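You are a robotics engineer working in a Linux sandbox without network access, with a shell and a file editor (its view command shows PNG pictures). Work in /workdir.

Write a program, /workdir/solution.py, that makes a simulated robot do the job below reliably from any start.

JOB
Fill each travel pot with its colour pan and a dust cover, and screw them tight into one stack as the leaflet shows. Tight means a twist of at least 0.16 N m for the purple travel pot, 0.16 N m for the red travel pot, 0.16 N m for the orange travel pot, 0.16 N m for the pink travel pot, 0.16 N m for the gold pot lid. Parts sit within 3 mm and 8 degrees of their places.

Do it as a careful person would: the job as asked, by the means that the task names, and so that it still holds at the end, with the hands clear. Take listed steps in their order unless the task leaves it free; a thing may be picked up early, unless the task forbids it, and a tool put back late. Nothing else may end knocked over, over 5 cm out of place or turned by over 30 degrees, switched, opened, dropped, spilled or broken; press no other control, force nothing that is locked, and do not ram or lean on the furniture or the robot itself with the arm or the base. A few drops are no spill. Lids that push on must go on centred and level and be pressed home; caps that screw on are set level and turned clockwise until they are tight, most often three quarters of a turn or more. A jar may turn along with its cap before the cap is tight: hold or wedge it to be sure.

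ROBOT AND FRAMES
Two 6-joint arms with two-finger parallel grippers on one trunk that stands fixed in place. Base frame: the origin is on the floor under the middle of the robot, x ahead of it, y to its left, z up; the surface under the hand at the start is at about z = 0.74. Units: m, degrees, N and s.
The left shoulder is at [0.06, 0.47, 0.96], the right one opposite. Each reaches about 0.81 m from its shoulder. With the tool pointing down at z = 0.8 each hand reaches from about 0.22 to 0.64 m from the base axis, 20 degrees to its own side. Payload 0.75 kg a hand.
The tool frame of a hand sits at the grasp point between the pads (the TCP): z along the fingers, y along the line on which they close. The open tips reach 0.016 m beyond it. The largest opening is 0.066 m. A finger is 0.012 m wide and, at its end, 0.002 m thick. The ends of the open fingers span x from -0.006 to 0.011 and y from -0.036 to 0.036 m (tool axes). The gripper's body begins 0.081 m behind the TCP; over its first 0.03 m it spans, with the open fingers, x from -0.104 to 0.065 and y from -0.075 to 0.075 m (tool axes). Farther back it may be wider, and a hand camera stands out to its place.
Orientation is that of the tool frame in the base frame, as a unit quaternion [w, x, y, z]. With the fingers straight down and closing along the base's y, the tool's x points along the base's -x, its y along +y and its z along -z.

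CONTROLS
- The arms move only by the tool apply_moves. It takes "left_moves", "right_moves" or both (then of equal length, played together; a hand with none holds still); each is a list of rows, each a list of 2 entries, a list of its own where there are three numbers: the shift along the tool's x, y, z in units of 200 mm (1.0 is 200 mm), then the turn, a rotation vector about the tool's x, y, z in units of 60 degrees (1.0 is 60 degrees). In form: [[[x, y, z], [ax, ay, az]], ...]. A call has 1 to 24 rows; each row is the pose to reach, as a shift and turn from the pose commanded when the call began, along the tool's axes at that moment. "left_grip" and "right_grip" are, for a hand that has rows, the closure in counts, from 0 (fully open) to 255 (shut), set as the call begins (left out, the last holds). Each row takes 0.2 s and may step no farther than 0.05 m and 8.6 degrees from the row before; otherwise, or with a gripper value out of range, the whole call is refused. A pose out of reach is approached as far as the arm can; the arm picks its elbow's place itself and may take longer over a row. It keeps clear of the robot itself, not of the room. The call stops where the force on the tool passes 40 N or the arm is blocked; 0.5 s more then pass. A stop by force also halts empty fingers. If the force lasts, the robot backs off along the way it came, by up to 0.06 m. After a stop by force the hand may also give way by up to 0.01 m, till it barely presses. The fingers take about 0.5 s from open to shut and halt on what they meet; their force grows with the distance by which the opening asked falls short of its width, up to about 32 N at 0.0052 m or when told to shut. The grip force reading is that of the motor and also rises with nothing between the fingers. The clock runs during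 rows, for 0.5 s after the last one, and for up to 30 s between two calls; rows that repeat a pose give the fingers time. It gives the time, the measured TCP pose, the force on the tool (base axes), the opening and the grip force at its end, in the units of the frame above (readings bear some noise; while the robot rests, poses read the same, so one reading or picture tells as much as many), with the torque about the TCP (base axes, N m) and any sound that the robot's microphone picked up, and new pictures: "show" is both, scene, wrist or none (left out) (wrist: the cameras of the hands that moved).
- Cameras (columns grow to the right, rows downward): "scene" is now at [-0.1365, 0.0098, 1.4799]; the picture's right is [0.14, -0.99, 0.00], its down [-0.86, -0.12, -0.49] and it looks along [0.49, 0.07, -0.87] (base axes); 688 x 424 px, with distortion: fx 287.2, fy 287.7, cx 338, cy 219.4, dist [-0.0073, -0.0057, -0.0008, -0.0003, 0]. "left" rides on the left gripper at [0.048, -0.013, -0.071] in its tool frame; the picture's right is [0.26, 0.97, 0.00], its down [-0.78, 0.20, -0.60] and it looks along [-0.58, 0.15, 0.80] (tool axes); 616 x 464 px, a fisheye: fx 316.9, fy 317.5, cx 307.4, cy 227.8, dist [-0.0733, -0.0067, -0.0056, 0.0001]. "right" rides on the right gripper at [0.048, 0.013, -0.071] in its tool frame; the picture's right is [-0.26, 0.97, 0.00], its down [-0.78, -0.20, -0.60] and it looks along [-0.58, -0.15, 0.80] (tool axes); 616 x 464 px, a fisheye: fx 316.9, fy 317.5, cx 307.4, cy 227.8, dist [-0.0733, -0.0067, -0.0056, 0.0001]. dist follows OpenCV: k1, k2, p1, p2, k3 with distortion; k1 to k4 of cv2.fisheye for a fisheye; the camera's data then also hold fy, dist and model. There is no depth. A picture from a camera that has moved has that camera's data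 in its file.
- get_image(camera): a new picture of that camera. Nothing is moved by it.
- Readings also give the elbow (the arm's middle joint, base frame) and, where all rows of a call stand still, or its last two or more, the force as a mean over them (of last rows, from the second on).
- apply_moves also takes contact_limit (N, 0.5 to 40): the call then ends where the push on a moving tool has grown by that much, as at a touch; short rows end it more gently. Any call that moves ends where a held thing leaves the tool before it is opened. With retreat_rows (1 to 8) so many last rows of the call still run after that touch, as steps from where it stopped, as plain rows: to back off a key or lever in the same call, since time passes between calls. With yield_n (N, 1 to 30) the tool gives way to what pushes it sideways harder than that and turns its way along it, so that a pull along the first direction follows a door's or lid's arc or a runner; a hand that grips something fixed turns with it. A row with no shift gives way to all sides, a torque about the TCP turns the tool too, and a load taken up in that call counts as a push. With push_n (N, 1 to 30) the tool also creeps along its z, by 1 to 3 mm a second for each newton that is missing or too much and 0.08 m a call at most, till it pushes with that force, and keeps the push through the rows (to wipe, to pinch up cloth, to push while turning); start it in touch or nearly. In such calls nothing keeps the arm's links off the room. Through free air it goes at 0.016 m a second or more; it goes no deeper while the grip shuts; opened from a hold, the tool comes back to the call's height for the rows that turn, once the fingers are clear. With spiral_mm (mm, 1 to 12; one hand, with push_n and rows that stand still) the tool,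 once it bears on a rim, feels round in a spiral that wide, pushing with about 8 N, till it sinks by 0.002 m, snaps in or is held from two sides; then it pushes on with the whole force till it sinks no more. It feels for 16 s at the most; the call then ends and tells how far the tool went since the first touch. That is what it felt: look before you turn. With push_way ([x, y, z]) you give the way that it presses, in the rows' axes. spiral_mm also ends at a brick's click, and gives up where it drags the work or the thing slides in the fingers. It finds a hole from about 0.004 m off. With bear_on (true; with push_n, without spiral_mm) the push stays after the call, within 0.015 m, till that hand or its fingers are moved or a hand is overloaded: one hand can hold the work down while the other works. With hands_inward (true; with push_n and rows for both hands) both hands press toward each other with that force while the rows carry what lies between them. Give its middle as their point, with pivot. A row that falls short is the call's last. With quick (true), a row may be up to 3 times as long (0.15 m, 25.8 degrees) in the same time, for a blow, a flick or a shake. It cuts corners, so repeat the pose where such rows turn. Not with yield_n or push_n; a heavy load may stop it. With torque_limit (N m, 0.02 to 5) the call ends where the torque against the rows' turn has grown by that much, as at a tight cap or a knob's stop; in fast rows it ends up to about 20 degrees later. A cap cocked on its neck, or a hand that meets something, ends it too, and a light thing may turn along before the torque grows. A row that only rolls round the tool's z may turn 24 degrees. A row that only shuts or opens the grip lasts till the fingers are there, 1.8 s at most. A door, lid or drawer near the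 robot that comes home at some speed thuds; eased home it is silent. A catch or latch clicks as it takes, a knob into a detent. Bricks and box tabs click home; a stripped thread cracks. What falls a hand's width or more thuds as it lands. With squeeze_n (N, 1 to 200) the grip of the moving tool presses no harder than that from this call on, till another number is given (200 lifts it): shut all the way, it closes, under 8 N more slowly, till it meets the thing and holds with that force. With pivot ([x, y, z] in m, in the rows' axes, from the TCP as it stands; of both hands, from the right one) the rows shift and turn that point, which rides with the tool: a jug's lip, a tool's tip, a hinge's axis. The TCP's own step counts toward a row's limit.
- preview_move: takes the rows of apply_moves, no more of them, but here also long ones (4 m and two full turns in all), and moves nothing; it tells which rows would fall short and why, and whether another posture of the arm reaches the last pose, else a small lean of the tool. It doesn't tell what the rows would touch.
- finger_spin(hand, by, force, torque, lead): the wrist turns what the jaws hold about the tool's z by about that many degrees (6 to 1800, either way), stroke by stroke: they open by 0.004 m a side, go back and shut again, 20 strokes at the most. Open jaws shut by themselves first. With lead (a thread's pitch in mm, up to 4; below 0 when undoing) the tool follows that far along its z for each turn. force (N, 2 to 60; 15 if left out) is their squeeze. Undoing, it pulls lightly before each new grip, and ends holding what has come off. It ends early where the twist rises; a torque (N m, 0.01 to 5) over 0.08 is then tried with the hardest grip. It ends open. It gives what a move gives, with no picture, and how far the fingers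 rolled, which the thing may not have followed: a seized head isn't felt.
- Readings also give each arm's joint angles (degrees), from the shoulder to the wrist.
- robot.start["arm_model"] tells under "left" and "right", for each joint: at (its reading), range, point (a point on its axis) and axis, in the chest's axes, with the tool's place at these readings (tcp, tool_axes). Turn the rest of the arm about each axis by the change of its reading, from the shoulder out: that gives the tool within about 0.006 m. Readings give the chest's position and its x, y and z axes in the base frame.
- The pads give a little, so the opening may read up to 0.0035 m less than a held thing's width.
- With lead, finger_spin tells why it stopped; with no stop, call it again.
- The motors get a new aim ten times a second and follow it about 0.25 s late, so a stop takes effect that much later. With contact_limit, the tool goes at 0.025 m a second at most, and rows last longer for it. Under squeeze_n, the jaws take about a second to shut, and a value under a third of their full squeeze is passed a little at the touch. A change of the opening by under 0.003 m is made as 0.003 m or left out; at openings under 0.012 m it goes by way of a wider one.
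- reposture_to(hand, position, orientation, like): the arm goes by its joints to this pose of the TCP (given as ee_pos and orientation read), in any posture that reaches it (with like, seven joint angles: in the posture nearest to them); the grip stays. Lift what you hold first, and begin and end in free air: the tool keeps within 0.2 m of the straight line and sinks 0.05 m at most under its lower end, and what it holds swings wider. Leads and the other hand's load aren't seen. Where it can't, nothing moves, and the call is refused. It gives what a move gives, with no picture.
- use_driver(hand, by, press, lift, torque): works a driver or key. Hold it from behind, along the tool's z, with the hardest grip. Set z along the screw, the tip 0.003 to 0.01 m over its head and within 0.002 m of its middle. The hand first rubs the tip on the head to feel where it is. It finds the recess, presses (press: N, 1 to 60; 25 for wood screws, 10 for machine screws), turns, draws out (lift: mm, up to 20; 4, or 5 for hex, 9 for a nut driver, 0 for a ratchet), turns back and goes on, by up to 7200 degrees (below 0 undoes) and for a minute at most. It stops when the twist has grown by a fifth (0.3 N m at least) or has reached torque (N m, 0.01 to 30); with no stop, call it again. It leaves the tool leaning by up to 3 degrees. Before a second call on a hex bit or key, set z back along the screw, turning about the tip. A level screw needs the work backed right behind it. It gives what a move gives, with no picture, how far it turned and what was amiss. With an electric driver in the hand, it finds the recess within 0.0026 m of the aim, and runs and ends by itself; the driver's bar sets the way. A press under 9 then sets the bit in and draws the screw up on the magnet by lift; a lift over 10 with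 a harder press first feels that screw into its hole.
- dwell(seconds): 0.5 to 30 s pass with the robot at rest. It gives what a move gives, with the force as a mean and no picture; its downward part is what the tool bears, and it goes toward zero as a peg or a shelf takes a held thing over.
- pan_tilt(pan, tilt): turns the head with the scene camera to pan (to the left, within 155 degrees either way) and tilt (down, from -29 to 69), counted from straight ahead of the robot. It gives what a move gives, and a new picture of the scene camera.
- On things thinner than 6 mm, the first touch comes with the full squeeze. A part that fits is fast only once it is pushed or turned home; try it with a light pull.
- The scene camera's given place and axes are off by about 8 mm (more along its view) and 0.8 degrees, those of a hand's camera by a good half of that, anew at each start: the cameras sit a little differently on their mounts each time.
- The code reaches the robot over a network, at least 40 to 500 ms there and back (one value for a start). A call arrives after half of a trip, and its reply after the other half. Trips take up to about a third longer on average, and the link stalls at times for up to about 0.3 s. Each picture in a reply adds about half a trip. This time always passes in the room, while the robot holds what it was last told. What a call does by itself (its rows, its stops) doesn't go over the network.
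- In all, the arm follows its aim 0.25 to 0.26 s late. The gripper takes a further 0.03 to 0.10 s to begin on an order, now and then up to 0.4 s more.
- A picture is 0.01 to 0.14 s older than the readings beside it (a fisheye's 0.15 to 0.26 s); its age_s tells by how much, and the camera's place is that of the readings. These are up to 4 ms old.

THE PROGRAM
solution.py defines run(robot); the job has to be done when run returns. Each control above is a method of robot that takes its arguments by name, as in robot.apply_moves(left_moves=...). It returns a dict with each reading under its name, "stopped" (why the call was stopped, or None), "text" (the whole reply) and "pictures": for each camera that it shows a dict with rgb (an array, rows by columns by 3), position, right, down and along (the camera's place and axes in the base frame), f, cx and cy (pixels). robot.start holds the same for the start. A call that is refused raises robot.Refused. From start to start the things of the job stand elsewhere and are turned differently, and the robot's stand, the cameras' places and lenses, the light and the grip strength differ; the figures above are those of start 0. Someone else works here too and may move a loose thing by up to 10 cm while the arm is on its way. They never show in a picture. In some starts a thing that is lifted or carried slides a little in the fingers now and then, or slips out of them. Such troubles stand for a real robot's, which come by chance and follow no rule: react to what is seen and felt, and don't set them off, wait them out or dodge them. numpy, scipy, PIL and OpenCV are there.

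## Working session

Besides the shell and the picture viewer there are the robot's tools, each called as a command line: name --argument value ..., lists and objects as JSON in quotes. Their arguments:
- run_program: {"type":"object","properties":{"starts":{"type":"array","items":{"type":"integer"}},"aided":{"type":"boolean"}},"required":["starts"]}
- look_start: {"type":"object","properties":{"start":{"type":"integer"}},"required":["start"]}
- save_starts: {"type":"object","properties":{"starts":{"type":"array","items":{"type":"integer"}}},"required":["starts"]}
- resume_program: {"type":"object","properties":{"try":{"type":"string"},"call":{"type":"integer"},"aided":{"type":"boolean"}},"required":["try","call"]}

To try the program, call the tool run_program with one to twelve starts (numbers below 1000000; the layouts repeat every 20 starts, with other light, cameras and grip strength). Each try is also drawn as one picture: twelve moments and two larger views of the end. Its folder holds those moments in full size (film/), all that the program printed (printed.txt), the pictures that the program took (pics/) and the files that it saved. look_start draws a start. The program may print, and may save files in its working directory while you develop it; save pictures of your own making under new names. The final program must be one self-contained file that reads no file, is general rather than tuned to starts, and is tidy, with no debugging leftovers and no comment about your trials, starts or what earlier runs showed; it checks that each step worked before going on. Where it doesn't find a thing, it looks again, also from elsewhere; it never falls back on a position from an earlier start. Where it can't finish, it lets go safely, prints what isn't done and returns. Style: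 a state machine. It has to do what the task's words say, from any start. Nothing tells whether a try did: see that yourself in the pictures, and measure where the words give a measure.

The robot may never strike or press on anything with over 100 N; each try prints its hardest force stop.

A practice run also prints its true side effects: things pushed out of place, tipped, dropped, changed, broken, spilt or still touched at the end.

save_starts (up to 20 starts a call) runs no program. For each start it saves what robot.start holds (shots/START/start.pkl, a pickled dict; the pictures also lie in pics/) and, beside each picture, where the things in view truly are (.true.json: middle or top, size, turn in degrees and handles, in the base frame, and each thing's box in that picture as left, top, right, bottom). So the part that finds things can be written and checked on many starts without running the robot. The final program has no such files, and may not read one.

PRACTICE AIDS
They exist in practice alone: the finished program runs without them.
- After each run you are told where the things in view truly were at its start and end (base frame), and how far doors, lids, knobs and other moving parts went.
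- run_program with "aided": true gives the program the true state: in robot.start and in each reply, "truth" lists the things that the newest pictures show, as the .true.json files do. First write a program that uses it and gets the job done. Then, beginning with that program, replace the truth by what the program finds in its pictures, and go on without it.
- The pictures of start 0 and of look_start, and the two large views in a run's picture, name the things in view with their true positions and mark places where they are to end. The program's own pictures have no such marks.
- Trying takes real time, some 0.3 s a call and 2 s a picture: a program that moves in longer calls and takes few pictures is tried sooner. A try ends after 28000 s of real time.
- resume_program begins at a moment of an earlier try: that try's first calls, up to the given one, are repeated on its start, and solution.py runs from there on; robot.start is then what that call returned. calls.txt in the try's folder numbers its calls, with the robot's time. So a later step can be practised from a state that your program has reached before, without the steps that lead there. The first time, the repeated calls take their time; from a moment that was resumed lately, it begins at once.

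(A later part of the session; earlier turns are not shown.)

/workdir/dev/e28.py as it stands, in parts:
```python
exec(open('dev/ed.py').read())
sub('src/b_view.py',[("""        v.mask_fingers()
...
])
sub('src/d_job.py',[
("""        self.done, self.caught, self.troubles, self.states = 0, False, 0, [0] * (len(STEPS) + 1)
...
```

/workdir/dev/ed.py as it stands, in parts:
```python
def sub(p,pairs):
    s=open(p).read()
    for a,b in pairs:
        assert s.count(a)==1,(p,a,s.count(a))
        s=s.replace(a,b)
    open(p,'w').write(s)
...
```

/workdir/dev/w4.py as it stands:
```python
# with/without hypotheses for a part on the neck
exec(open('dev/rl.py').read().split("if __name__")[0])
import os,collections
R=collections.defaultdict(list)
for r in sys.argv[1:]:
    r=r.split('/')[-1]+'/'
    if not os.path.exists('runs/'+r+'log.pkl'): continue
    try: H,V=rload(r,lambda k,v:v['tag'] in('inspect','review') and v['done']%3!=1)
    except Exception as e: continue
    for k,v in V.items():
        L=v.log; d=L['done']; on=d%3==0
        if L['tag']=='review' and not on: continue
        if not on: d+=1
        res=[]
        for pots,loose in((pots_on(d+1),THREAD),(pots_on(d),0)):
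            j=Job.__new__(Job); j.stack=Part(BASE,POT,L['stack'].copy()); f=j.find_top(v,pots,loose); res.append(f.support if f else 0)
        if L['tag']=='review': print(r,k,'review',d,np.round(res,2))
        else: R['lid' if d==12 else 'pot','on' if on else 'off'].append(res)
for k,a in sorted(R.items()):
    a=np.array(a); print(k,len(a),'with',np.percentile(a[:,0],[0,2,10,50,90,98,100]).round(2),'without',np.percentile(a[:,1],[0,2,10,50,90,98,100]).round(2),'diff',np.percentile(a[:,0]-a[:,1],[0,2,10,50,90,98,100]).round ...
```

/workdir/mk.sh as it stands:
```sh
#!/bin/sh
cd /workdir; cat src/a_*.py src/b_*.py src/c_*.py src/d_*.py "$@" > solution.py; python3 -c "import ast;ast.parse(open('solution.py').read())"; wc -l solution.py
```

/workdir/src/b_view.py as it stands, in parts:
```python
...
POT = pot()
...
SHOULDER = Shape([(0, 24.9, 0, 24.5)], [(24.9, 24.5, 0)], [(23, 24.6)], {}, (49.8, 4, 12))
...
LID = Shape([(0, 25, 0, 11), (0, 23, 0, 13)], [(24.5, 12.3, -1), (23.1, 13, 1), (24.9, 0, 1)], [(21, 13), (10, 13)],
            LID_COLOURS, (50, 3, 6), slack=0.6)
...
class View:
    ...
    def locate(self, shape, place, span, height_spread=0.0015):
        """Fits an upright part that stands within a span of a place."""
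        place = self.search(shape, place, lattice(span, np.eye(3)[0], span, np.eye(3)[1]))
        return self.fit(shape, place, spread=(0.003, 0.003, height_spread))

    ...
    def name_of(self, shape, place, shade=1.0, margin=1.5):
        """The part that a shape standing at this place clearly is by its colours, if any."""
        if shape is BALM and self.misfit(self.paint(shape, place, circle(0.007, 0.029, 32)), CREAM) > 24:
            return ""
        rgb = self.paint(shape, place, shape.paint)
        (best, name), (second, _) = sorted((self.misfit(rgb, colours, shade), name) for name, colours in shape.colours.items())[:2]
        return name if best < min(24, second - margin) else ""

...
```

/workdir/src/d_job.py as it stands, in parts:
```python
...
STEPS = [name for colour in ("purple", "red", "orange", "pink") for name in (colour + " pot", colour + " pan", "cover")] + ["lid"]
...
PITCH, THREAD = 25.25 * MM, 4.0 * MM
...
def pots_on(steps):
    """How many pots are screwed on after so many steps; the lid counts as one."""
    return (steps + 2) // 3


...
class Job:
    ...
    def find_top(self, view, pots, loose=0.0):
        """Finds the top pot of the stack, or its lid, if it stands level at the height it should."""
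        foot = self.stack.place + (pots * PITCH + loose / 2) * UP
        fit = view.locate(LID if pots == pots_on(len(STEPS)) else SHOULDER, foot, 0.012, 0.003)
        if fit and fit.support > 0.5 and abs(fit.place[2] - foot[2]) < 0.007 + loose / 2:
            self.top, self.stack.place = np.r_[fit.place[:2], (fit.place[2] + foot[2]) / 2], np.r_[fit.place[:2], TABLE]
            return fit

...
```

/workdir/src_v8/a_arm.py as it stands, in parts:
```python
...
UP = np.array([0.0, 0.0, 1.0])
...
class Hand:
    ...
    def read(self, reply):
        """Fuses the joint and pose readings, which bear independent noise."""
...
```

```bash
cd /workdir; python3 - <<'E'
exec(open('dev/ed.py').read())
sub('src/d_job.py',[('''        foot = self.stack.place + (pots * PITCH + loose / 2) * UP
        fit = view.locate(LID if pots == pots_on(len(STEPS)) else SHOULDER, foot, 0.012, 0.003)
''','''        foot, lid = self.stack.place + (pots * PITCH + loose / 2) * UP, pots == pots_on(len(STEPS))
        still_open = lid and view.name_of(POT, foot - PITCH * UP) == STEPS[-4]
        fit = not still_open and view.locate(LID if lid else SHOULDER, foot, 0.012, 0.003)
''')])
E
timeout 500 python3 dev/w4.py runs/02[7-9]* runs/03* runs/04* 2>&1 | tail -10; grep -n "RUN_DOWN 12" -B32 -A24 runs/045_start449/trace.txt | head -100 | cut -c1-200
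```

```text
045_start435/ 85 review 6 [0.   0.96]
045_start449/ 129 review 12 [0.   0.91]
045_start449/ 130 review 12 [0. 1.]
045_start449/ 131 review 12 [0. 1.]
045_start449/ 132 review 12 [0.   0.98]
045_start449/ 133 review 12 [0.   0.98]
('lid', 'off') 53 with [0. 0. 0. 0. 0. 0. 0.] without [0.73 0.78 0.8  0.9  0.95 0.95 0.97] diff [-0.97 -0.95 -0.95 -0.9  -0.8  -0.78 -0.73]
('lid', 'on') 53 with [0.55 0.62 0.75 0.9  0.96 0.98 0.98] without [0.   0.   0.   0.66 0.83 0.87 0.96] diff [-0.2  -0.05  0.02  0.22  0.72  0.91  0.93]
('pot', 'off') 159 with [0. 0. 0. 0. 0. 0. 0.] without [0.75 0.82 0.87 0.95 1.   1.   1.  ] diff [-1.   -1.   -1.   -0.95 -0.87 -0.82 -0.75]
('pot', 'on') 212 with [0.71 0.79 0.82 0.92 1.   1.   1.  ] without [0.96 0.98 1.   1.   1.   1.   1.  ] diff [-0.29 -0.21 -0.18 -0.07 -0.    0.    0.02]
1400-     miss [0.98 0.7  1.44 0.06 0.2 ] lag [ 0.01  0.03  0.23  0.13 -0.06 -0.03]
1401-SET_ON 12  real 1701
1402-  #551 1260.8 r st [ 369.4  -123.39  910.41   89.9    -0.26] w 48.9 F [8.6, 8.9, -2.1] M [0.22, -0.09, -0.03]  
1403-  #552 1264.8 r st [ 353.62 -180.08  911.31  150.05   -0.04] w 48.9 F [4.8, 4.2, -0.1] M [-0.15, 0.14, 0.01]  
1404-     miss [ 1.76 -0.92 -1.59  0.05 -0.04] lag [ 0.14 -0.25  0.09  0.31  0.08 -0.17]
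1405-   view 124 right pink pot [ 384 -172  857] t0 y153 | cover [ 384 -172  867] t0 y145 | lid [ 356 -181  901] t1 y-79
1406-   held: support 0.88 foot [-3.91 -0.57 21.98] d [-4.2  -0.57  3.38] axis [-0.25  0.06] was [-0.06 -0.03]
1407-   find_top: support 0.98 [ 380.46 -171.45  839.63] moved [-0.37 -0.08 -1.37]
1408-  #553 1267.1 r st [ 383.24 -173.84  894.11  150.28    0.26] w 48.9 F [-3.9, -3.3, -2.0] M [0.13, -0.02, -0.02]  
1409-     miss [-0.72 -2.28 -2.49  0.28  0.26] lag [ 0.1  -0.04 -0.4   0.09  0.14  0.17]
1410-  #554 1268.9 r st [ 384.97 -171.73  896.96  150.15   -0.22] w 48.9 F [0.5, 0.7, -0.7] M [-0.03, 0.07, -0.03]  
1411-     miss [ 1.01 -0.17  0.36  0.15 -0.22] lag [ 0.02  0.01  0.06  0.2   0.07 -0.01]
1412-  #555 1270.5 r st [ 383.96 -171.73  897.07  150.25    0.01] w 48.9 F [-5.0, -4.8, -2.1] M [0.19, -0.08, 0.0]  
1413-     miss [-0.   -0.17  0.47  0.25  0.01] lag [-0.04  0.02  0.06  0.08 -0.14  0.19]
1414-  #556 1272.2 r st [ 384.97 -171.15  892.22  150.08   -0.15] w 48.9 F [1.6, 1.2, -0.6] M [-0.18, 0.08, 0.01]  
1415-     miss [ 1.01  0.41  0.67  0.08 -0.15] lag [-0.   -0.05  0.22  0.1  -0.05 -0.01]
1416-  #557 1273.4 r st [ 384.94 -171.19  888.93  150.1     0.11] w 48.9 F [-3.1, -2.4, 5.2] M [0.18, -0.09, 0.03]  
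1417-STRAIGHTEN 12  real 1728
1418-  #558 1274.6 r st [ 385.39 -170.97  889.15  150.17    0.02] w 48.9 F [1.5, 1.6, 1.3] M [-0.06, 0.26, -0.06]  
1419-  #559 1275.8 r st [ 385.84 -171.01  889.18  150.27   -0.06] w 65.9 F [-1.0, -0.7, -0.9] M [0.04, -0.13, 0.01]  
1420-  #560 1277.6 r st [ 382.92 -171.53  889.43  150.46   -0.31] w 65.9 F [2.5, 1.8, -0.1] M [-0.17, 0.06, 0.1]  
1421-     miss [ 2.46 -0.08  0.86  0.2  -0.31] lag [ 0.19 -0.04  0.23  0.07  0.09  0.14]
1422-  #561 1279.2 r st [ 382.37 -170.98  889.48  150.3    -0.27] w 65.9 F [4.1, 4.1, -0.6] M [-0.17, 0.14, 0.03]  
1423-     miss [ 1.91  0.47  0.92  0.04 -0.27] lag [ 0.12 -0.03  0.25  0.    0.1   0.04]
1424-  #562 1280.8 r st [ 382.09 -171.18  889.69  150.3    -0.22] w 65.9 F [2.1, 2.9, 0.6] M [-0.17, 0.1, 0.02]  
1425-     miss [ 1.63  0.27  1.13  0.04 -0.22] lag [ 0.12  0.    0.23 -0.    0.01  0.04]
1426-  #563 1282.4 r st [ 380.92 -171.06  889.14  150.17   -0.19] w 65.9 F [-1.0, -0.9, -1.0] M [0.03, 0.01, -0.03]  
1427-     miss [ 0.46  0.4   0.57 -0.09 -0.19] lag [-0.08  0.01  0.11  0.2  -0.02 -0.26]
1428-  #564 1284.1 r st [ 381.21 -170.91  889.12  150.28   -0.27] w 48.9 F [2.0, 2.0, 0.9] M [-0.19, 0.12, 0.02]  
1429-  #565 1285.1 r st [ 381.33 -170.8   889.05  150.28   -0.32] w 48.9 F [0.8, 2.3, 0.8] M [-0.17, 0.06, 0.03]  
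1430-   view 125 right pink pot [ 384 -171  857] t0 y153 | cover [ 384 -171  867] t0 y145 | lid [ 388 -171  876] t14 y-82
1431-   held: support 0.71 foot [ 0.99 -0.8  21.86] d [ 1.94 -0.8   2.31] axis [1.13 1.09] was [0.27 0.07]
1432:RUN_DOWN 12  real 1745
1433-  #566 1286.4 r st [ 381.89 -170.32  888.56  150.28   -0.45] w 48.9 F [1.5, 0.6, 9.4] M [-0.15, 0.17, -0.02]  
1434-  #567 1290.2 r st [ 381.86 -170.45  888.43 -148.95   -0.  ] w 48.9 F [-4.1, -5.8, 8.7] M [0.04, -0.18, 0.06]  
1435-     roll 300 lag 0.79
1436-  #568 1291.4 r st [ 382.22 -170.58  888.61 -148.74   -0.08] w 48.9 F [-1.1, 0.7, 2.4] M [-0.1, 0.03, 0.03]  
1437-TRY_THREAD 12  real 1760
1438-  #569 1293.1 r st [ 383.6  -170.83  900.18 -148.32   -0.39] w 48.9 F [4.4, 4.8, 0.4] M [-0.04, 0.18, -0.02]  
1439-     miss [ 1.38 -0.24 -0.43  0.42 -0.3 ] lag [ 0.11  0.07 -0.2   0.08  0.53  0.36]
1440-  #570 1294.1 r st [ 383.65 -170.84  900.19 -148.31   -0.39] w 48.9 F [-1.6, -1.2, -1.8] M [0.18, -0.08, -0.05]  
1441-  #571 1297.7 r st [ 373.24 -200.58  942.24 -148.26    0.09] w 48.9 F [3.0, 2.6, 1.2] M [-0.15, 0.04, 0.02]  
1442-     miss [ 1.8  -0.51  0.82  0.06  0.09] lag [ 0.06 -0.06  0.24  0.37 -0.09 -0.22]
1443-   view 126 right pink pot [ 384 -173  857] t0 y-136 | cover [ 384 -173  867] t0 y-144 | lid [ 377 -197  929] t14 y-22
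1444-   find_top: support 0.92 [ 380.66 -172.23  839.42] moved [ 0.2  -0.78 -1.58]
1445-SET_ON 12  real 1771
1446-  #572 1303.0 r st [ 367.2  -194.74  933.18  -59.45    0.21] w 48.9 F [0.6, 0.0, 1.1] M [-0.1, 0.06, 0.0]  
1447-  #573 1307.7 r st [ 357.23 -184.55  920.94   88.05   -0.36] w 48.9 F [2.9, 2.2, 2.6] M [-0.07, 0.18, -0.04]  
1448-  #574 1312.5 r st [ 352.64 -181.82  914.55  150.12   -0.23] w 48.9 F [0.3, 0.2, -2.6] M [0.12, -0.14, 0.0]  
1449-     miss [ 0.96 -1.83 -1.61  0.12 -0.23] lag [-0.01 -0.07 -0.25  0.61  0.23 -0.35]
1450-   view 127 right pink pot [ 384 -173  857] t0 y-136 | cover [ 384 -173  867] t0 y-144 | lid [ 360 -182  901] t14 y-80
1451-   held: support 0.98 foot [ 1.81 -0.3  21.72] d [ 0.83  0.5  -0.14] axis [12.97 -0.58] was [1.13 1.09]
1452-TROUBLE the lid has slid in the fingers
1453-RECOVER 12  real 1793
1454-FREE 12 right real 1793
1455-  #575 1314.6 r st [ 354.27 -183.21  934.98  150.52   -0.45] w 48.9 F [3.9, 4.0, -0.2] M [-0.1, 0.2, -0.02]  
1456-     miss [ 1.63 -1.39  0.43  0.4  -0.23] lag [ 0.17  0.06 -0.    0.28  0.05  0.19]
--
1603-  #634 1466.0 r st [ 379.02 -268.29  782.52  -89.63    0.26] w 48.6 F [-1.2, -1.1, -2.1] M [0.14, -0.12, 0.0]  
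1604-     miss [-0.38 -0.78 -0.67  0.11  0.19] lag [-0.03 -0.05 -0.08  0.29  0.   -0.2 ]
1605-SET_ON 12  real 1953
1606-  #635 1470.6 r st [ 371.39 -242.76  960.23  -18.88    0.1 ] w 48.6 F [0.2, -0.5, -5.8] M [0.18, -0.11, -0.04]  
1607-  #636 1475.0 r st [ 358.28 -198.02 1011.8   104.71   -0.13] w 48.6 F [-3.9, -3.9, -2.2] M [-0.11, 0.2, -0.02]  
1608-  #637 1479.4 r st [ 352.89 -179.7   914.51  150.14   -0.36] w 48.6 F [3.0, 3.1, -0.4] M [-0.16, 0.07, -0.02]  
1609-     miss [ 0.54 -0.12  0.89  0.14 -0.36] lag [-0.12  0.12 -0.02  0.42  0.08 -0.16]
1610-   view 145 right pink pot [ 384 -173  857] t0 y-136 | cover [ 384 -173  867] t0 y-144 | lid [ 356 -181  902] t1 y-51
1611-   held: support 0.91 foot [-0.43 -0.03 20.22] d [-1.06 -0.03  0.9 ] axis [ 3.42 -2.78] was [-0.07  0.01]
1612-   find_top: support 0.95 [ 381.05 -171.4   839.92] moved [-0.29  0.43 -1.08]
1613-  #638 1481.7 r st [ 380.09 -171.98  895.36  150.32   -3.67] w 48.6 F [-0.6, -0.4, -0.6] M [-0.13, -0.06, 0.04]  
1614-     miss [ 0.71 -0.48  0.39  0.32 -0.24] lag [-0.05  0.03  0.01  0.38  0.01 -0.01]
1615-  #639 1483.3 r st [ 379.01 -171.77  893.76  150.06   -3.26] w 48.6 F [1.9, 0.4, -1.6] M [-0.13, -0.01, -0.01]  
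1616-     miss [-0.37 -0.27 -1.21  0.06  0.16] lag [-0.05 -0.16 -0.    0.11 -0.11 -0.01]
1617-  #640 1484.8 r st [ 379.24 -171.91  890.94  150.1    -3.48] w 48.6 F [0.7, 0.4, -0.7] M [-0.07, 0.01, 0.02]  
1618-     miss [-0.15 -0.41  1.02  0.1  -0.05] lag [-0.01  0.16 -0.04  0.08 -0.1   0.02]
1619-  #641 1486.0 r st [ 378.44 -172.09  889.09  150.08   -3.34] w 48.9 F [0.5, -0.3, 6.0] M [0.11, 0.13, 0.0]  
1620-STRAIGHTEN 12  real 1979
1621-  #642 1487.2 r st [ 378.66 -172.3   889.09  150.03   -3.43] w 48.6 F [4.3, 3.1, 0.3] M [-0.08, 0.04, -0.01]  
1622-  #643 1488.8 r st [ 379.28 -172.21  888.86  149.95   -3.61] w 65.6 F [0.3, 0.5, 0.0] M [0.14, -0.02, -0.01]  
1623-  #644 1490.6 r st [ 381.33 -173.24  888.    150.2     0.17] w 65.6 F [-0.3, 0.1, -0.9] M [-0.16, 0.09, -0.02]  
1624-     miss [ 0.28 -1.84 -0.71  0.25  0.17] lag [ 0.18 -0.   -0.13  0.01 -0.05  0.22]
1625-  #645 1492.2 r st [ 382.58 -171.47  889.77  149.99   -0.21] w 65.6 F [4.0, 2.3, 0.4] M [-0.09, 0.21, -0.05]  
1626-     miss [ 1.53 -0.07  1.06  0.04 -0.21] lag [ 0.1   0.01  0.2   0.1  -0.03 -0.05]
1627-  #646 1493.8 r st [ 382.17 -171.8   889.7   149.99   -0.09] w 65.6 F [1.6, 1.6, -0.1] M [-0.12, 0.07, 0.0]  
1628-     miss [ 1.12 -0.4   0.99  0.04 -0.09] lag [ 0.09  0.    0.19  0.11 -0.15 -0.05]
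1629-  #647 1495.5 r st [ 381.32 -172.52  888.03  149.99    0.02] w 65.6 F [-2.0, -0.8, -1.9] M [0.12, -0.19, 0.05]  
1630-     miss [ 0.27 -1.12 -0.69  0.04  0.02] lag [ 0.08 -0.02 -0.13  0.11  0.05 -0.05]
1631-  #648 1497.1 r st [ 380.64 -172.94  888.35  149.99    0.23] w 48.9 F [-2.1, -3.8, -0.4] M [0.08, -0.18, 0.03]  
1632-  #649 1498.1 r st [ 380.87 -172.72  888.59  149.99    0.19] w 48.9 F [-2.5, -2.5, 0.0] M [0.1, -0.19, 0.03]  
1633-   view 146 right pink pot [ 383 -174  857] t0 y-137 | cover [ 384 -174  867] t0 y-143 | lid [ 384 -174  877] t0 y-53
1634-   held: support 0.97 foot [-0.62  0.14 19.9 ] d [-1.44  0.14  1.27] axis [2.52 0.94] was [-0.23  0.24]
1635:RUN_DOWN 12  real 1992
1636-  #650 1499.5 r st [ 380.89 -172.76  888.04  149.99    0.16] w 48.9 F [2.0, 2.0, 9.7] M [0.04, 0.0, -0.04]  
1637-  #651 1503.3 r st [ 379.72 -172.35  885.6  -149.43    0.7 ] w 48.9 F [-3.4, -2.1, 5.8] M [0.07, -0.15, 0.05]  
1638-     roll 300 lag 0.52
1639-  #652 1504.5 r st [ 379.65 -172.56  885.78 -149.56    0.79] w 48.9 F [2.4, 2.2, 0.5] M [-0.09, -0.06, 0.01]  
1640-HOLD 12  real 2003
1641-  #653 1508.0 l st [515.17  39.12 965.39  -0.13  90.15] w 65.9 F [-5.3, 5.4, 3.3] M [0.17, 0.1, -0.05]  
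1642-  #654 1512.6 l st [ 377.39 -169.05  847.69    0.24   89.83] w 65.9 F [-2.0, 5.4, 0.4] M [-0.08, -0.1, -0.03]  
1643-     miss [ 0.12 -0.08 -0.2   0.24 -0.17] lag [-0.07  0.03  0.01 -0.46 -0.2   0.41]
1644-  #655 1514.3 l st [ 377.28 -169.52  847.95    0.24   89.75] w 48.3 F [-0.8, 3.3, 0.9] M [-0.14, -0.02, 0.03]  
```

```bash
cd /workdir; rm -rf src_v8; cp -r src src_v8; ./mk.sh; cp solution.py solution_v8.py; ./mk.sh dev/hook.py
```

```text
1479 solution.py
1563 solution.py
```

run_program --starts '[450,451,452,453,454,455,456,457,458,459,460,461]' --aided true

```text
start 450: the program ran to its end; ended at 1054 s after 511 calls; force stops 0; side effects: none; picture: runs/046_start450/film.png
truly, at the start (base frame, m): black balm pot middle [0.459, 0.011, 0.756], turned -76.0 degrees; purple colour pan middle [0.555, 0.026, 0.745], turned 1.0 degrees; dust cover middle [0.515, -0.316, 0.745], turned 55.0 degrees; red colour pan middle [0.543, -0.055, 0.745], turned -125.0 degrees; dust cover middle [0.317, -0.257, 0.745], turned -105.0 degrees; orange colour pan middle [0.545, -0.136, 0.745], turned -149.0 degrees; dust cover middle [0.307, -0.054, 0.745], turned -28.0 degrees; pink colour pan middle [0.501, -0.197, 0.745], turned -77.0 degrees; dust cover middle [0.408, -0.067, 0.745], turned -131.0 degrees; purple travel pot middle [0.339, 0.121, 0.756], turned 132.0 degrees; red travel pot middle [0.472, 0.184, 0.756], turned 100.0 degrees; orange travel pot middle [0.401, -0.178, 0.756], turned 65.0 degrees; pink travel pot middle [0.629, 0.167, 0.756], turned 179.0 degrees; gold pot lid middle [0.308, -0.161, 0.746], turned -50.0 degrees; micellar water bottle middle [0.328, -0.42, 0.791], turned -90.0 degrees; white bottle cap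 middle [0.398, -0.42, 0.749], turned -90.0 degrees
truly, at the end (base frame, m): black balm pot middle [0.425, -0.066, 0.756], turned 4.0 degrees; dust cover middle [0.425, -0.066, 0.867], turned 19.0 degrees; pink colour pan middle [0.427, -0.066, 0.856], turned 145.0 degrees; purple travel pot middle [0.425, -0.066, 0.781], turned 175.0 degrees; red travel pot middle [0.425, -0.066, 0.806], turned 145.0 degrees; orange travel pot middle [0.425, -0.066, 0.831], turned -157.0 degrees; pink travel pot middle [0.425, -0.066, 0.857], turned -69.0 degrees; gold pot lid middle [0.425, -0.066, 0.872], turned 170.0 degrees; micellar water bottle middle [0.328, -0.42, 0.791], turned -90.0 degrees; white bottle cap middle [0.398, -0.42, 0.749], turned -90.0 degrees; cotton pad jar middle [0.478, -0.415, 0.773], turned -90.0 degrees; toss basket middle [0.508, 0.435, 0.768], turned -90.0 degrees; pink lip cream middle [0.463, 0.555, 0.773], turned -98.0 degrees; bamboo caddy middle [0.428, -0.575, 0.756], turned -90.0 degrees; purple lip cream middle [0.463, 0.62, 0.773], turned -88.0 degrees; brown lip cream middle [0.538, 0.555, 0.789], turned -83.0 degrees
Trouble after 0 of 13 steps: the black pot is not where it was
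The stack is filled and tight.
done 13 calls 511 views 93 real 1432

start 451: the program ran to its end; ended at 1108 s after 536 calls; force stops 0; side effects: none; picture: runs/046_start451/film.png
truly, at the start (base frame, m): black balm pot middle [0.611, -0.08, 0.756], turned 53.0 degrees; purple colour pan middle [0.447, -0.147, 0.745], turned -80.0 degrees; dust cover middle [0.595, 0.043, 0.745], turned 125.0 degrees; red colour pan middle [0.489, 0.054, 0.745], turned -95.0 degrees; dust cover middle [0.454, -0.214, 0.745], turned -136.0 degrees; orange colour pan middle [0.334, -0.081, 0.745], turned 141.0 degrees; dust cover middle [0.589, -0.186, 0.745], turned 27.0 degrees; pink colour pan middle [0.352, -0.273, 0.745], turned 73.0 degrees; dust cover middle [0.559, -0.268, 0.745], turned -178.0 degrees; purple travel pot middle [0.477, -0.301, 0.756], turned -169.0 degrees; red travel pot middle [0.393, 0.031, 0.756], turned -12.0 degrees; orange travel pot middle [0.477, -0.029, 0.756], turned -83.0 degrees; pink travel pot middle [0.373, 0.14, 0.756], turned -65.0 degrees; gold pot lid middle [0.472, 0.128, 0.746], turned 81.0 degrees; micellar water bottle middle [0.378, -0.42, 0.791], turned -90.0 degrees; white bottle cap middle [0.448, -0.42, 0.749], turned -90.0 degrees
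truly, at the end (base frame, m): black balm pot middle [0.347, -0.191, 0.756], turned 7.0 degrees; purple travel pot middle [0.347, -0.191, 0.781], turned 149.0 degrees; red travel pot middle [0.347, -0.191, 0.806], turned -92.0 degrees; orange travel pot middle [0.347, -0.191, 0.831], turned -143.0 degrees; pink travel pot middle [0.347, -0.191, 0.857], turned -140.0 degrees; gold pot lid middle [0.347, -0.191, 0.872], turned 13.0 degrees; micellar water bottle middle [0.378, -0.42, 0.791], turned -90.0 degrees; white bottle cap middle [0.448, -0.42, 0.749], turned -90.0 degrees; cotton pad jar middle [0.528, -0.415, 0.773], turned -90.0 degrees; pink lip cream middle [0.513, 0.555, 0.773], turned -98.0 degrees; toss basket middle [0.558, 0.435, 0.768], turned -90.0 degrees; bamboo caddy middle [0.478, -0.575, 0.756], turned -90.0 degrees; brown lip cream middle [0.588, 0.555, 0.789], turned -83.0 degrees
Trouble after 5 of 13 steps: stopped in row 9 (right hand): the held thing left the tool; the commanded pose is now the measured one
The stack is filled and tight.
done 13 calls 536 views 90 real 1468

start 452: the program ran to its end; ended at 902 s after 412 calls; force stops 0; side effects: none; picture: runs/046_start452/film.png
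truly, at the start (base frame, m): black balm pot middle [0.391, -0.157, 0.756], turned 6.0 degrees; purple colour pan middle [0.532, -0.006, 0.745], turned 137.0 degrees; dust cover middle [0.353, 0.181, 0.745], turned -87.0 degrees; red colour pan middle [0.392, 0.083, 0.745], turned 68.0 degrees; dust cover middle [0.587, -0.098, 0.745], turned -171.0 degrees; orange colour pan middle [0.29, -0.079, 0.745], turned 167.0 degrees; dust cover middle [0.523, -0.11, 0.745], turned -81.0 degrees; pink colour pan middle [0.312, 0.09, 0.745], turned -36.0 degrees; dust cover middle [0.384, -0.068, 0.745], turned 23.0 degrees; purple travel pot middle [0.559, 0.233, 0.756], turned 59.0 degrees; red travel pot middle [0.467, 0.082, 0.756], turned -125.0 degrees; orange travel pot middle [0.424, 0.231, 0.756], turned -162.0 degrees; pink travel pot middle [0.3, 0.268, 0.756], turned -179.0 degrees; gold pot lid middle [0.418, 0.345, 0.746], turned 141.0 degrees; micellar water bottle middle [0.328, -0.27, 0.791], turned -90.0 degrees; white bottle cap middle [0.398, -0.27, 0.749], turned -90.0 degrees
truly, at the end (base frame, m): black balm pot middle [0.35, 0.181, 0.756], turned 73.0 degrees; purple travel pot middle [0.35, 0.181, 0.781], turned -12.0 degrees; red travel pot middle [0.35, 0.181, 0.806], turned -169.0 degrees; orange travel pot middle [0.35, 0.181, 0.831], turned 116.0 degrees; pink travel pot middle [0.35, 0.181, 0.857], turned 118.0 degrees; gold pot lid middle [0.35, 0.181, 0.872], turned 82.0 degrees; micellar water bottle middle [0.328, -0.27, 0.791], turned -90.0 degrees; white bottle cap middle [0.398, -0.27, 0.749], turned -90.0 degrees; bamboo caddy middle [0.428, -0.425, 0.756], turned -90.0 degrees; cotton pad jar middle [0.478, -0.265, 0.773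], turned -90.0 degrees; toss basket middle [0.508, 0.585, 0.768], turned -90.0 degrees; bamboo jar lid middle [0.568, -0.26, 0.747], turned -90.0 degrees; face brush middle [0.623, -0.36, 0.787], turned -90.0 degrees; pink lip cream middle [0.463, 0.705, 0.773], turned -98.0 degrees
The stack is filled and tight.
done 13 calls 412 views 67 real 1270

start 453: the program ran to its end; ended at 1034 s after 514 calls; force stops 0; side effects: none; picture: runs/046_start453/film.png
truly, at the start (base frame, m): black balm pot middle [0.55, -0.209, 0.756], turned -29.0 degrees; purple colour pan middle [0.289, -0.193, 0.745], turned -6.0 degrees; dust cover middle [0.302, -0.258, 0.745], turned -85.0 degrees; red colour pan middle [0.294, -0.096, 0.745], turned -43.0 degrees; dust cover middle [0.384, -0.21, 0.745], turned 122.0 degrees; orange colour pan middle [0.569, -0.308, 0.745], turned -165.0 degrees; dust cover middle [0.394, 0.055, 0.745], turned 50.0 degrees; pink colour pan middle [0.595, 0.095, 0.745], turned -143.0 degrees; dust cover middle [0.452, -0.167, 0.745], turned -48.0 degrees; purple travel pot middle [0.325, 0.137, 0.756], turned 159.0 degrees; red travel pot middle [0.481, 0.087, 0.756], turned 7.0 degrees; orange travel pot middle [0.589, 0.0, 0.756], turned -92.0 degrees; pink travel pot middle [0.407, -0.021, 0.756], turned 54.0 degrees; gold pot lid middle [0.59, -0.1, 0.746], turned 154.0 degrees; toss basket middle [0.508, 0.385, 0.768], turned -90.0 degrees; micellar water bottle middle [0.328, -0.47, 0.791], turned -90.0 degrees
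truly, at the end (base frame, m): black balm pot middle [0.387, -0.043, 0.756], turned 64.0 degrees; dust cover middle [0.387, -0.044, 0.867], turned 74.0 degrees; purple travel pot middle [0.387, -0.043, 0.781], turned 163.0 degrees; red travel pot middle [0.387, -0.043, 0.806], turned 103.0 degrees; orange travel pot middle [0.387, -0.043, 0.831], turned -177.0 degrees; pink travel pot middle [0.387, -0.043, 0.857], turned -63.0 degrees; gold pot lid middle [0.387, -0.043, 0.872], turned 131.0 degrees; micellar water bottle middle [0.328, -0.47, 0.791], turned -90.0 degrees; white bottle cap middle [0.398, -0.47, 0.749], turned -90.0 degrees; pink lip cream middle [0.463, 0.505, 0.773], turned -98.0 degrees; cotton pad jar middle [0.478, -0.465, 0.773], turned -90.0 degrees; toss basket middle [0.508, 0.385, 0.768], turned -90.0 degrees; brown lip cream middle [0.538, 0.505, 0.789], turned -83.0 degrees; orange lip cream middle [0.538, 0.57, 0.789], turned -93.0 degrees; bamboo caddy middle [0.428, -0.625, 0.756], turned -90.0 degrees; bamboo jar lid middle [0.568, -0.46, 0.747], turned -90.0 degrees
The stack is filled and tight.
done 13 calls 514 views 76 real 1506

start 454: the program ran to its end; ended at 1008 s after 524 calls; force stops 0; side effects: none; picture: runs/046_start454/film.png
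truly, at the start (base frame, m): black balm pot middle [0.508, -0.052, 0.756], turned -179.0 degrees; purple colour pan middle [0.447, -0.123, 0.745], turned 118.0 degrees; dust cover middle [0.348, -0.264, 0.745], turned -99.0 degrees; red colour pan middle [0.592, -0.276, 0.745], turned -48.0 degrees; dust cover middle [0.617, -0.11, 0.745], turned -67.0 degrees; orange colour pan middle [0.474, -0.261, 0.745], turned -175.0 degrees; dust cover middle [0.486, 0.023, 0.745], turned 169.0 degrees; pink colour pan middle [0.413, -0.062, 0.745], turned -80.0 degrees; dust cover middle [0.391, 0.027, 0.745], turned -55.0 degrees; purple travel pot middle [0.543, -0.167, 0.756], turned 76.0 degrees; red travel pot middle [0.61, 0.087, 0.756], turned -77.0 degrees; orange travel pot middle [0.513, 0.133, 0.756], turned -46.0 degrees; pink travel pot middle [0.375, 0.111, 0.756], turned -66.0 degrees; gold pot lid middle [0.6, 0.011, 0.746], turned 6.0 degrees; micellar water bottle middle [0.378, -0.42, 0.791], turned -90.0 degrees; white bottle cap middle [0.448, -0.42, 0.749], turned -90.0 degrees
truly, at the end (base frame, m): black balm pot middle [0.346, -0.15, 0.756], turned 90.0 degrees; purple travel pot middle [0.346, -0.15, 0.781], turned -34.0 degrees; red travel pot middle [0.346, -0.15, 0.806], turned 158.0 degrees; orange travel pot middle [0.346, -0.15, 0.831], turned 170.0 degrees; pink travel pot middle [0.346, -0.15, 0.857], turned 165.0 degrees; gold pot lid middle [0.346, -0.15, 0.872], turned -37.0 degrees; micellar water bottle middle [0.378, -0.42, 0.791], turned -90.0 degrees; white bottle cap middle [0.448, -0.42, 0.749], turned -90.0 degrees; cotton pad jar middle [0.528, -0.415, 0.773], turned -90.0 degrees; pink lip cream middle [0.513, 0.555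, 0.773], turned -98.0 degrees; toss basket middle [0.558, 0.435, 0.768], turned -90.0 degrees; bamboo caddy middle [0.478, -0.575, 0.756], turned -90.0 degrees; purple lip cream middle [0.513, 0.62, 0.773], turned -88.0 degrees; brown lip cream middle [0.588, 0.555, 0.789], turned -83.0 degrees
Trouble after 1 of 13 steps: the purple pan is not where it was
The stack is filled and tight.
done 13 calls 524 views 86 real 1382

start 455: the program ran to its end; ended at 1113 s after 506 calls; force stops 0; side effects: none; picture: runs/046_start455/film.png
truly, at the start (base frame, m): black balm pot middle [0.503, -0.09, 0.756], turned 146.0 degrees; purple colour pan middle [0.587, -0.074, 0.745], turned -172.0 degrees; dust cover middle [0.457, -0.188, 0.745], turned 161.0 degrees; red colour pan middle [0.409, -0.047, 0.745], turned -2.0 degrees; dust cover middle [0.546, -0.21, 0.745], turned 127.0 degrees; orange colour pan middle [0.408, -0.311, 0.745], turned -87.0 degrees; dust cover middle [0.405, 0.084, 0.745], turned -2.0 degrees; pink colour pan middle [0.314, -0.296, 0.745], turned -168.0 degrees; dust cover middle [0.312, -0.194, 0.745], turned 133.0 degrees; purple travel pot middle [0.34, 0.064, 0.756], turned -102.0 degrees; red travel pot middle [0.298, 0.146, 0.756], turned -131.0 degrees; orange travel pot middle [0.481, 0.139, 0.756], turned -95.0 degrees; pink travel pot middle [0.485, 0.031, 0.756], turned 61.0 degrees; gold pot lid middle [0.29, -0.029, 0.746], turned 16.0 degrees; micellar water bottle middle [0.328, -0.42, 0.791], turned -90.0 degrees; cotton pad jar middle [0.478, -0.415, 0.773], turned -90.0 degrees
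truly, at the end (base frame, m): black balm pot middle [0.341, -0.163, 0.756], turned 93.0 degrees; dust cover middle [0.341, -0.163, 0.867], turned -49.0 degrees; purple travel pot middle [0.341, -0.163, 0.781], turned 136.0 degrees; red travel pot middle [0.341, -0.163, 0.806], turned 123.0 degrees; orange travel pot middle [0.341, -0.163, 0.831], turned 171.0 degrees; pink travel pot middle [0.341, -0.163, 0.857], turned -19.0 degrees; gold pot lid middle [0.341, -0.163, 0.872], turned -54.0 degrees; micellar water bottle middle [0.328, -0.42, 0.791], turned -90.0 degrees; white bottle cap middle [0.398, -0.42, 0.749], turned -90.0 degrees; cotton pad jar middle [0.478, -0.415, 0.773], turned -90.0 degrees; toss basket middle [0.508, 0.435, 0.768], turned -90.0 degrees; pink lip cream middle [0.463, 0.555, 0.773], turned -98.0 degrees; bamboo caddy middle [0.428, -0.575, 0.756], turned -90.0 degrees; purple lip cream middle [0.463, 0.62, 0.773], turned -88.0 degrees; brown lip cream middle [0.538, 0.555, 0.789], turned -83.0 degrees; bamboo jar lid middle [0.568, -0.41, 0.747], turned -90.0 degrees
The stack is filled and tight.
done 13 calls 506 views 76 real 1438

start 456: the program ran to its end; ended at 1176 s after 512 calls; force stops 0; side effects: none; picture: runs/046_start456/film.png
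truly, at the start (base frame, m): black balm pot middle [0.412, 0.241, 0.756], turned -31.0 degrees; purple colour pan middle [0.599, -0.151, 0.745], turned 73.0 degrees; dust cover middle [0.5, 0.109, 0.745], turned -142.0 degrees; red colour pan middle [0.391, 0.153, 0.745], turned 100.0 degrees; dust cover middle [0.333, -0.057, 0.745], turned 48.0 degrees; orange colour pan middle [0.575, 0.053, 0.745], turned 50.0 degrees; dust cover middle [0.495, -0.145, 0.745], turned 94.0 degrees; pink colour pan middle [0.495, -0.073, 0.745], turned 73.0 degrees; dust cover middle [0.355, -0.154, 0.745], turned -135.0 degrees; purple travel pot middle [0.563, 0.184, 0.756], turned -2.0 degrees; red travel pot middle [0.33, 0.242, 0.756], turned 113.0 degrees; orange travel pot middle [0.573, -0.03, 0.756], turned -110.0 degrees; pink travel pot middle [0.393, 0.078, 0.756], turned -174.0 degrees; gold pot lid middle [0.406, -0.04, 0.746], turned 168.0 degrees; micellar water bottle middle [0.328, -0.32, 0.791], turned -90.0 degrees; toss basket middle [0.508, 0.535, 0.768], turned -90.0 degrees
truly, at the end (base frame, m): black balm pot middle [0.339, -0.184, 0.756], turned -22.0 degrees; dust cover middle [0.339, -0.183, 0.867], turned 177.0 degrees; purple travel pot middle [0.339, -0.184, 0.781], turned -154.0 degrees; red travel pot middle [0.339, -0.184, 0.806], turned 5.0 degrees; orange travel pot middle [0.339, -0.184, 0.831], turned -36.0 degrees; pink travel pot middle [0.339, -0.184, 0.857], turned 126.0 degrees; gold pot lid middle [0.339, -0.184, 0.872], turned 127.0 degrees; micellar water bottle middle [0.328, -0.32, 0.791], turned -90.0 degrees; white bottle cap middle [0.398, -0.32, 0.749], turned -90.0 degrees; bamboo caddy middle [0.428, -0.475, 0.756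], turned -90.0 degrees; cotton pad jar middle [0.478, -0.315, 0.773], turned -90.0 degrees; toss basket middle [0.508, 0.535, 0.768], turned -90.0 degrees; pink lip cream middle [0.463, 0.655, 0.773], turned -98.0 degrees; bamboo jar lid middle [0.568, -0.31, 0.747], turned -90.0 degrees; face brush middle [0.623, -0.41, 0.787], turned -90.0 degrees
Trouble after 0 of 13 steps: the purple pot is not where it was
The stack is filled and tight.
done 13 calls 512 views 94 real 1507

start 457: the program ran to its end; ended at 1105 s after 513 calls; force stops 0; side effects: none; picture: runs/046_start457/film.png
truly, at the start (base frame, m): black balm pot middle [0.559, -0.176, 0.756], turned 106.0 degrees; purple colour pan middle [0.514, -0.345, 0.745], turned -56.0 degrees; dust cover middle [0.437, 0.053, 0.745], turned 162.0 degrees; red colour pan middle [0.333, -0.224, 0.745], turned -83.0 degrees; dust cover middle [0.399, -0.346, 0.745], turned -116.0 degrees; orange colour pan middle [0.342, -0.122, 0.745], turned -60.0 degrees; dust cover middle [0.551, -0.273, 0.745], turned 27.0 degrees; pink colour pan middle [0.482, -0.156, 0.745], turned -51.0 degrees; dust cover middle [0.429, -0.23, 0.745], turned -124.0 degrees; purple travel pot middle [0.514, -0.026, 0.756], turned -158.0 degrees; red travel pot middle [0.356, 0.098, 0.756], turned 115.0 degrees; orange travel pot middle [0.457, 0.137, 0.756], turned 34.0 degrees; pink travel pot middle [0.412, -0.106, 0.756], turned 5.0 degrees; gold pot lid middle [0.581, 0.066, 0.746], turned 166.0 degrees; micellar water bottle middle [0.378, -0.47, 0.791], turned -90.0 degrees; cotton pad jar middle [0.528, -0.465, 0.773], turned -90.0 degrees
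truly, at the end (base frame, m): black balm pot middle [0.365, -0.022, 0.756], turned -150.0 degrees; purple travel pot middle [0.365, -0.022, 0.781], turned -98.0 degrees; red travel pot middle [0.365, -0.022, 0.806], turned -164.0 degrees; orange travel pot middle [0.365, -0.022, 0.831], turned -148.0 degrees; pink travel pot middle [0.365, -0.022, 0.857], turned -115.0 degrees; gold pot lid middle [0.365, -0.022, 0.872], turned 97.0 degrees; micellar water bottle middle [0.378, -0.47, 0.791], turned -90.0 degrees; white bottle cap middle [0.448, -0.47, 0.749], turned -90.0 degrees; cotton pad jar middle [0.528, -0.465, 0.773], turned -90.0 degrees; pink lip cream middle [0.513, 0.505, 0.773], turned -98.0 degrees; toss basket middle [0.558, 0.385, 0.768], turned -90.0 degrees; purple lip cream middle [0.513, 0.57, 0.773], turned -88.0 degrees; brown lip cream middle [0.588, 0.505, 0.789], turned -83.0 degrees; bamboo caddy middle [0.478, -0.625, 0.756], turned -90.0 degrees; orange lip cream middle [0.588, 0.57, 0.789], turned -93.0 degrees
The stack is filled and tight.
done 13 calls 513 views 73 real 1515

start 458: the program ran to its end; ended at 947 s after 454 calls; force stops 0; side effects: none; picture: runs/046_start458/film.png
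truly, at the start (base frame, m): black balm pot middle [0.482, 0.021, 0.756], turned -161.0 degrees; purple colour pan middle [0.372, 0.058, 0.745], turned -132.0 degrees; dust cover middle [0.61, 0.207, 0.745], turned 33.0 degrees; red colour pan middle [0.599, 0.091, 0.745], turned 43.0 degrees; dust cover middle [0.555, -0.042, 0.745], turned -33.0 degrees; orange colour pan middle [0.295, 0.131, 0.745], turned -102.0 degrees; dust cover middle [0.368, -0.076, 0.745], turned -172.0 degrees; pink colour pan middle [0.332, 0.228, 0.745], turned -149.0 degrees; dust cover middle [0.456, 0.114, 0.745], turned 150.0 degrees; purple travel pot middle [0.426, 0.286, 0.756], turned 67.0 degrees; red travel pot middle [0.594, 0.38, 0.756], turned 54.0 degrees; orange travel pot middle [0.424, 0.195, 0.756], turned 41.0 degrees; pink travel pot middle [0.534, 0.2, 0.756], turned -69.0 degrees; gold pot lid middle [0.309, 0.303, 0.746], turned -23.0 degrees; micellar water bottle middle [0.328, -0.17, 0.791], turned -90.0 degrees; white bottle cap middle [0.398, -0.17, 0.749], turned -90.0 degrees
truly, at the end (base frame, m): black balm pot middle [0.378, 0.066, 0.756], turned 67.0 degrees; purple travel pot middle [0.378, 0.066, 0.781], turned -116.0 degrees; red travel pot middle [0.378, 0.066, 0.806], turned -122.0 degrees; orange travel pot middle [0.378, 0.066, 0.831], turned -104.0 degrees; pink travel pot middle [0.378, 0.066, 0.857], turned -166.0 degrees; gold pot lid middle [0.378, 0.066, 0.872], turned -80.0 degrees; micellar water bottle middle [0.328, -0.17, 0.791], turned -90.0 degrees; bamboo caddy middle [0.428, -0.325, 0.756], turned -90.0 degrees; white bottle cap middle [0.398, -0.17, 0.749], turned -90.0 degrees; cotton pad jar middle [0.478, -0.165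, 0.773], turned -90.0 degrees
The stack is filled and tight.
done 13 calls 454 views 64 real 1289

start 459: the program ran to its end; ended at 1261 s after 558 calls; force stops 0; side effects: none; picture: runs/046_start459/film.png
truly, at the start (base frame, m): black balm pot middle [0.385, -0.016, 0.756], turned -95.0 degrees; purple colour pan middle [0.321, 0.054, 0.745], turned 16.0 degrees; dust cover middle [0.635, -0.059, 0.745], turned 176.0 degrees; red colour pan middle [0.402, -0.121, 0.745], turned 168.0 degrees; dust cover middle [0.561, -0.124, 0.745], turned -171.0 degrees; orange colour pan middle [0.489, -0.151, 0.745], turned 76.0 degrees; dust cover middle [0.488, -0.282, 0.745], turned 161.0 degrees; pink colour pan middle [0.51, 0.028, 0.745], turned 168.0 degrees; dust cover middle [0.407, -0.233, 0.745], turned -45.0 degrees; purple travel pot middle [0.586, 0.035, 0.756], turned 0.0 degrees; red travel pot middle [0.351, 0.156, 0.756], turned -41.0 degrees; orange travel pot middle [0.628, 0.119, 0.756], turned 37.0 degrees; pink travel pot middle [0.536, 0.155, 0.756], turned 37.0 degrees; gold pot lid middle [0.415, 0.064, 0.746], turned 34.0 degrees; micellar water bottle middle [0.378, -0.37, 0.791], turned -90.0 degrees; white bottle cap middle [0.448, -0.37, 0.749], turned -90.0 degrees
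truly, at the end (base frame, m): black balm pot middle [0.33, -0.181, 0.756], turned 172.0 degrees; purple travel pot middle [0.33, -0.181, 0.781], turned -173.0 degrees; red travel pot middle [0.33, -0.181, 0.806], turned -135.0 degrees; orange travel pot middle [0.33, -0.181, 0.831], turned -45.0 degrees; pink travel pot middle [0.33, -0.181, 0.857], turned -152.0 degrees; gold pot lid middle [0.33, -0.181, 0.872], turned -19.0 degrees; micellar water bottle middle [0.378, -0.37, 0.791], turned -90.0 degrees; white bottle cap middle [0.448, -0.37, 0.749], turned -90.0 degrees; cotton pad jar middle [0.528, -0.365, 0.773], turned -90.0 degrees; bamboo caddy middle [0.478, -0.525, 0.756], turned -90.0 degrees; toss basket middle [0.558, 0.485, 0.768], turned -90.0 degrees
Trouble after 0 of 13 steps: the purple pot is not where it was
The stack is filled and tight.
done 13 calls 558 views 99 real 1690

start 460: the program ran to its end; ended at 924 s after 464 calls; force stops 0; side effects: none; picture: runs/046_start460/film.png
truly, at the start (base frame, m): black balm pot middle [0.536, -0.113, 0.756], turned 122.0 degrees; purple colour pan middle [0.371, -0.239, 0.745], turned 27.0 degrees; dust cover middle [0.278, -0.208, 0.745], turned 70.0 degrees; red colour pan middle [0.516, 0.042, 0.745], turned 69.0 degrees; dust cover middle [0.503, -0.248, 0.745], turned -5.0 degrees; orange colour pan middle [0.329, -0.125, 0.745], turned -118.0 degrees; dust cover middle [0.435, -0.111, 0.745], turned -30.0 degrees; pink colour pan middle [0.427, 0.035, 0.745], turned -9.0 degrees; dust cover middle [0.403, 0.196, 0.745], turned 148.0 degrees; purple travel pot middle [0.486, 0.112, 0.756], turned -15.0 degrees; red travel pot middle [0.312, 0.094, 0.756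], turned -107.0 degrees; orange travel pot middle [0.31, 0.181, 0.756], turned -164.0 degrees; pink travel pot middle [0.586, 0.163, 0.756], turned -74.0 degrees; gold pot lid middle [0.336, -0.047, 0.746], turned -76.0 degrees; micellar water bottle middle [0.328, -0.37, 0.791], turned -90.0 degrees; cotton pad jar middle [0.478, -0.365, 0.773], turned -90.0 degrees
truly, at the end (base frame, m): black balm pot middle [0.449, -0.124, 0.756], turned -137.0 degrees; dust cover middle [0.449, -0.124, 0.867], turned 85.0 degrees; purple travel pot middle [0.449, -0.124, 0.781], turned 3.0 degrees; red travel pot middle [0.449, -0.124, 0.806], turned -13.0 degrees; orange travel pot middle [0.449, -0.124, 0.831], turned 4.0 degrees; pink travel pot middle [0.449, -0.124, 0.857], turned 147.0 degrees; gold pot lid middle [0.449, -0.124, 0.872], turned -139.0 degrees; micellar water bottle middle [0.328, -0.37, 0.791], turned -90.0 degrees; white bottle cap middle [0.398, -0.37, 0.749], turned -90.0 degrees; cotton pad jar middle [0.478, -0.365, 0.773], turned -90.0 degrees; bamboo caddy middle [0.428, -0.525, 0.756], turned -90.0 degrees; toss basket middle [0.508, 0.485, 0.768], turned -90.0 degrees; bamboo jar lid middle [0.568, -0.36, 0.747], turned -90.0 degrees; purple lip cream middle [0.463, 0.67, 0.773], turned -88.0 degrees; face brush middle [0.623, -0.46, 0.787], turned -90.0 degrees
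The stack is filled and tight.
done 13 calls 464 views 76 real 1277

start 461: the program ran to its end; ended at 904 s after 471 calls; force stops 0; side effects: none; picture: runs/046_start461/film.png
truly, at the start (base frame, m): black balm pot middle [0.333, -0.113, 0.756], turned 122.0 degrees; purple colour pan middle [0.607, 0.036, 0.745], turned -15.0 degrees; dust cover middle [0.66, -0.095, 0.745], turned 35.0 degrees; red colour pan middle [0.345, 0.083, 0.745], turned -162.0 degrees; dust cover middle [0.568, -0.051, 0.745], turned -90.0 degrees; orange colour pan middle [0.552, -0.131, 0.745], turned -5.0 degrees; dust cover middle [0.376, -0.342, 0.745], turned -83.0 degrees; pink colour pan middle [0.454, -0.28, 0.745], turned 142.0 degrees; dust cover middle [0.344, -0.257, 0.745], turned 16.0 degrees; purple travel pot middle [0.475, -0.154, 0.756], turned -106.0 degrees; red travel pot middle [0.359, 0.001, 0.756], turned 175.0 degrees; orange travel pot middle [0.63, -0.19, 0.756], turned -85.0 degrees; pink travel pot middle [0.447, 0.068, 0.756], turned 173.0 degrees; gold pot lid middle [0.449, -0.073, 0.746], turned -124.0 degrees; micellar water bottle middle [0.378, -0.47, 0.791], turned -90.0 degrees; white bottle cap middle [0.448, -0.47, 0.749], turned -90.0 degrees
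truly, at the end (base frame, m): black balm pot middle [0.333, -0.141, 0.756], turned 31.0 degrees; pink colour pan middle [0.332, -0.142, 0.856], turned 145.0 degrees; purple travel pot middle [0.333, -0.141, 0.781], turned 147.0 degrees; red travel pot middle [0.333, -0.141, 0.806], turned 61.0 degrees; orange travel pot middle [0.333, -0.141, 0.831], turned -163.0 degrees; pink travel pot middle [0.333, -0.141, 0.857], turned 86.0 degrees; gold pot lid middle [0.333, -0.141, 0.872], turned -171.0 degrees; micellar water bottle middle [0.378, -0.47, 0.791], turned -90.0 degrees; white bottle cap middle [0.448, -0.47, 0.749], turned -90.0 degrees; pink lip cream middle [0.513, 0.505, 0.773], turned -98.0 degrees; cotton pad jar middle [0.528, -0.465, 0.773], turned -90.0 degrees; toss basket middle [0.558, 0.385, 0.768], turned -90.0 degrees; brown lip cream middle [0.588, 0.505, 0.789], turned -83.0 degrees; bamboo caddy middle [0.478, -0.625, 0.756], turned -90.0 degrees; orange lip cream middle [0.588, 0.57, 0.789], turned -93.0 degrees
The stack is filled and tight.
done 13 calls 471 views 70 real 1249
```

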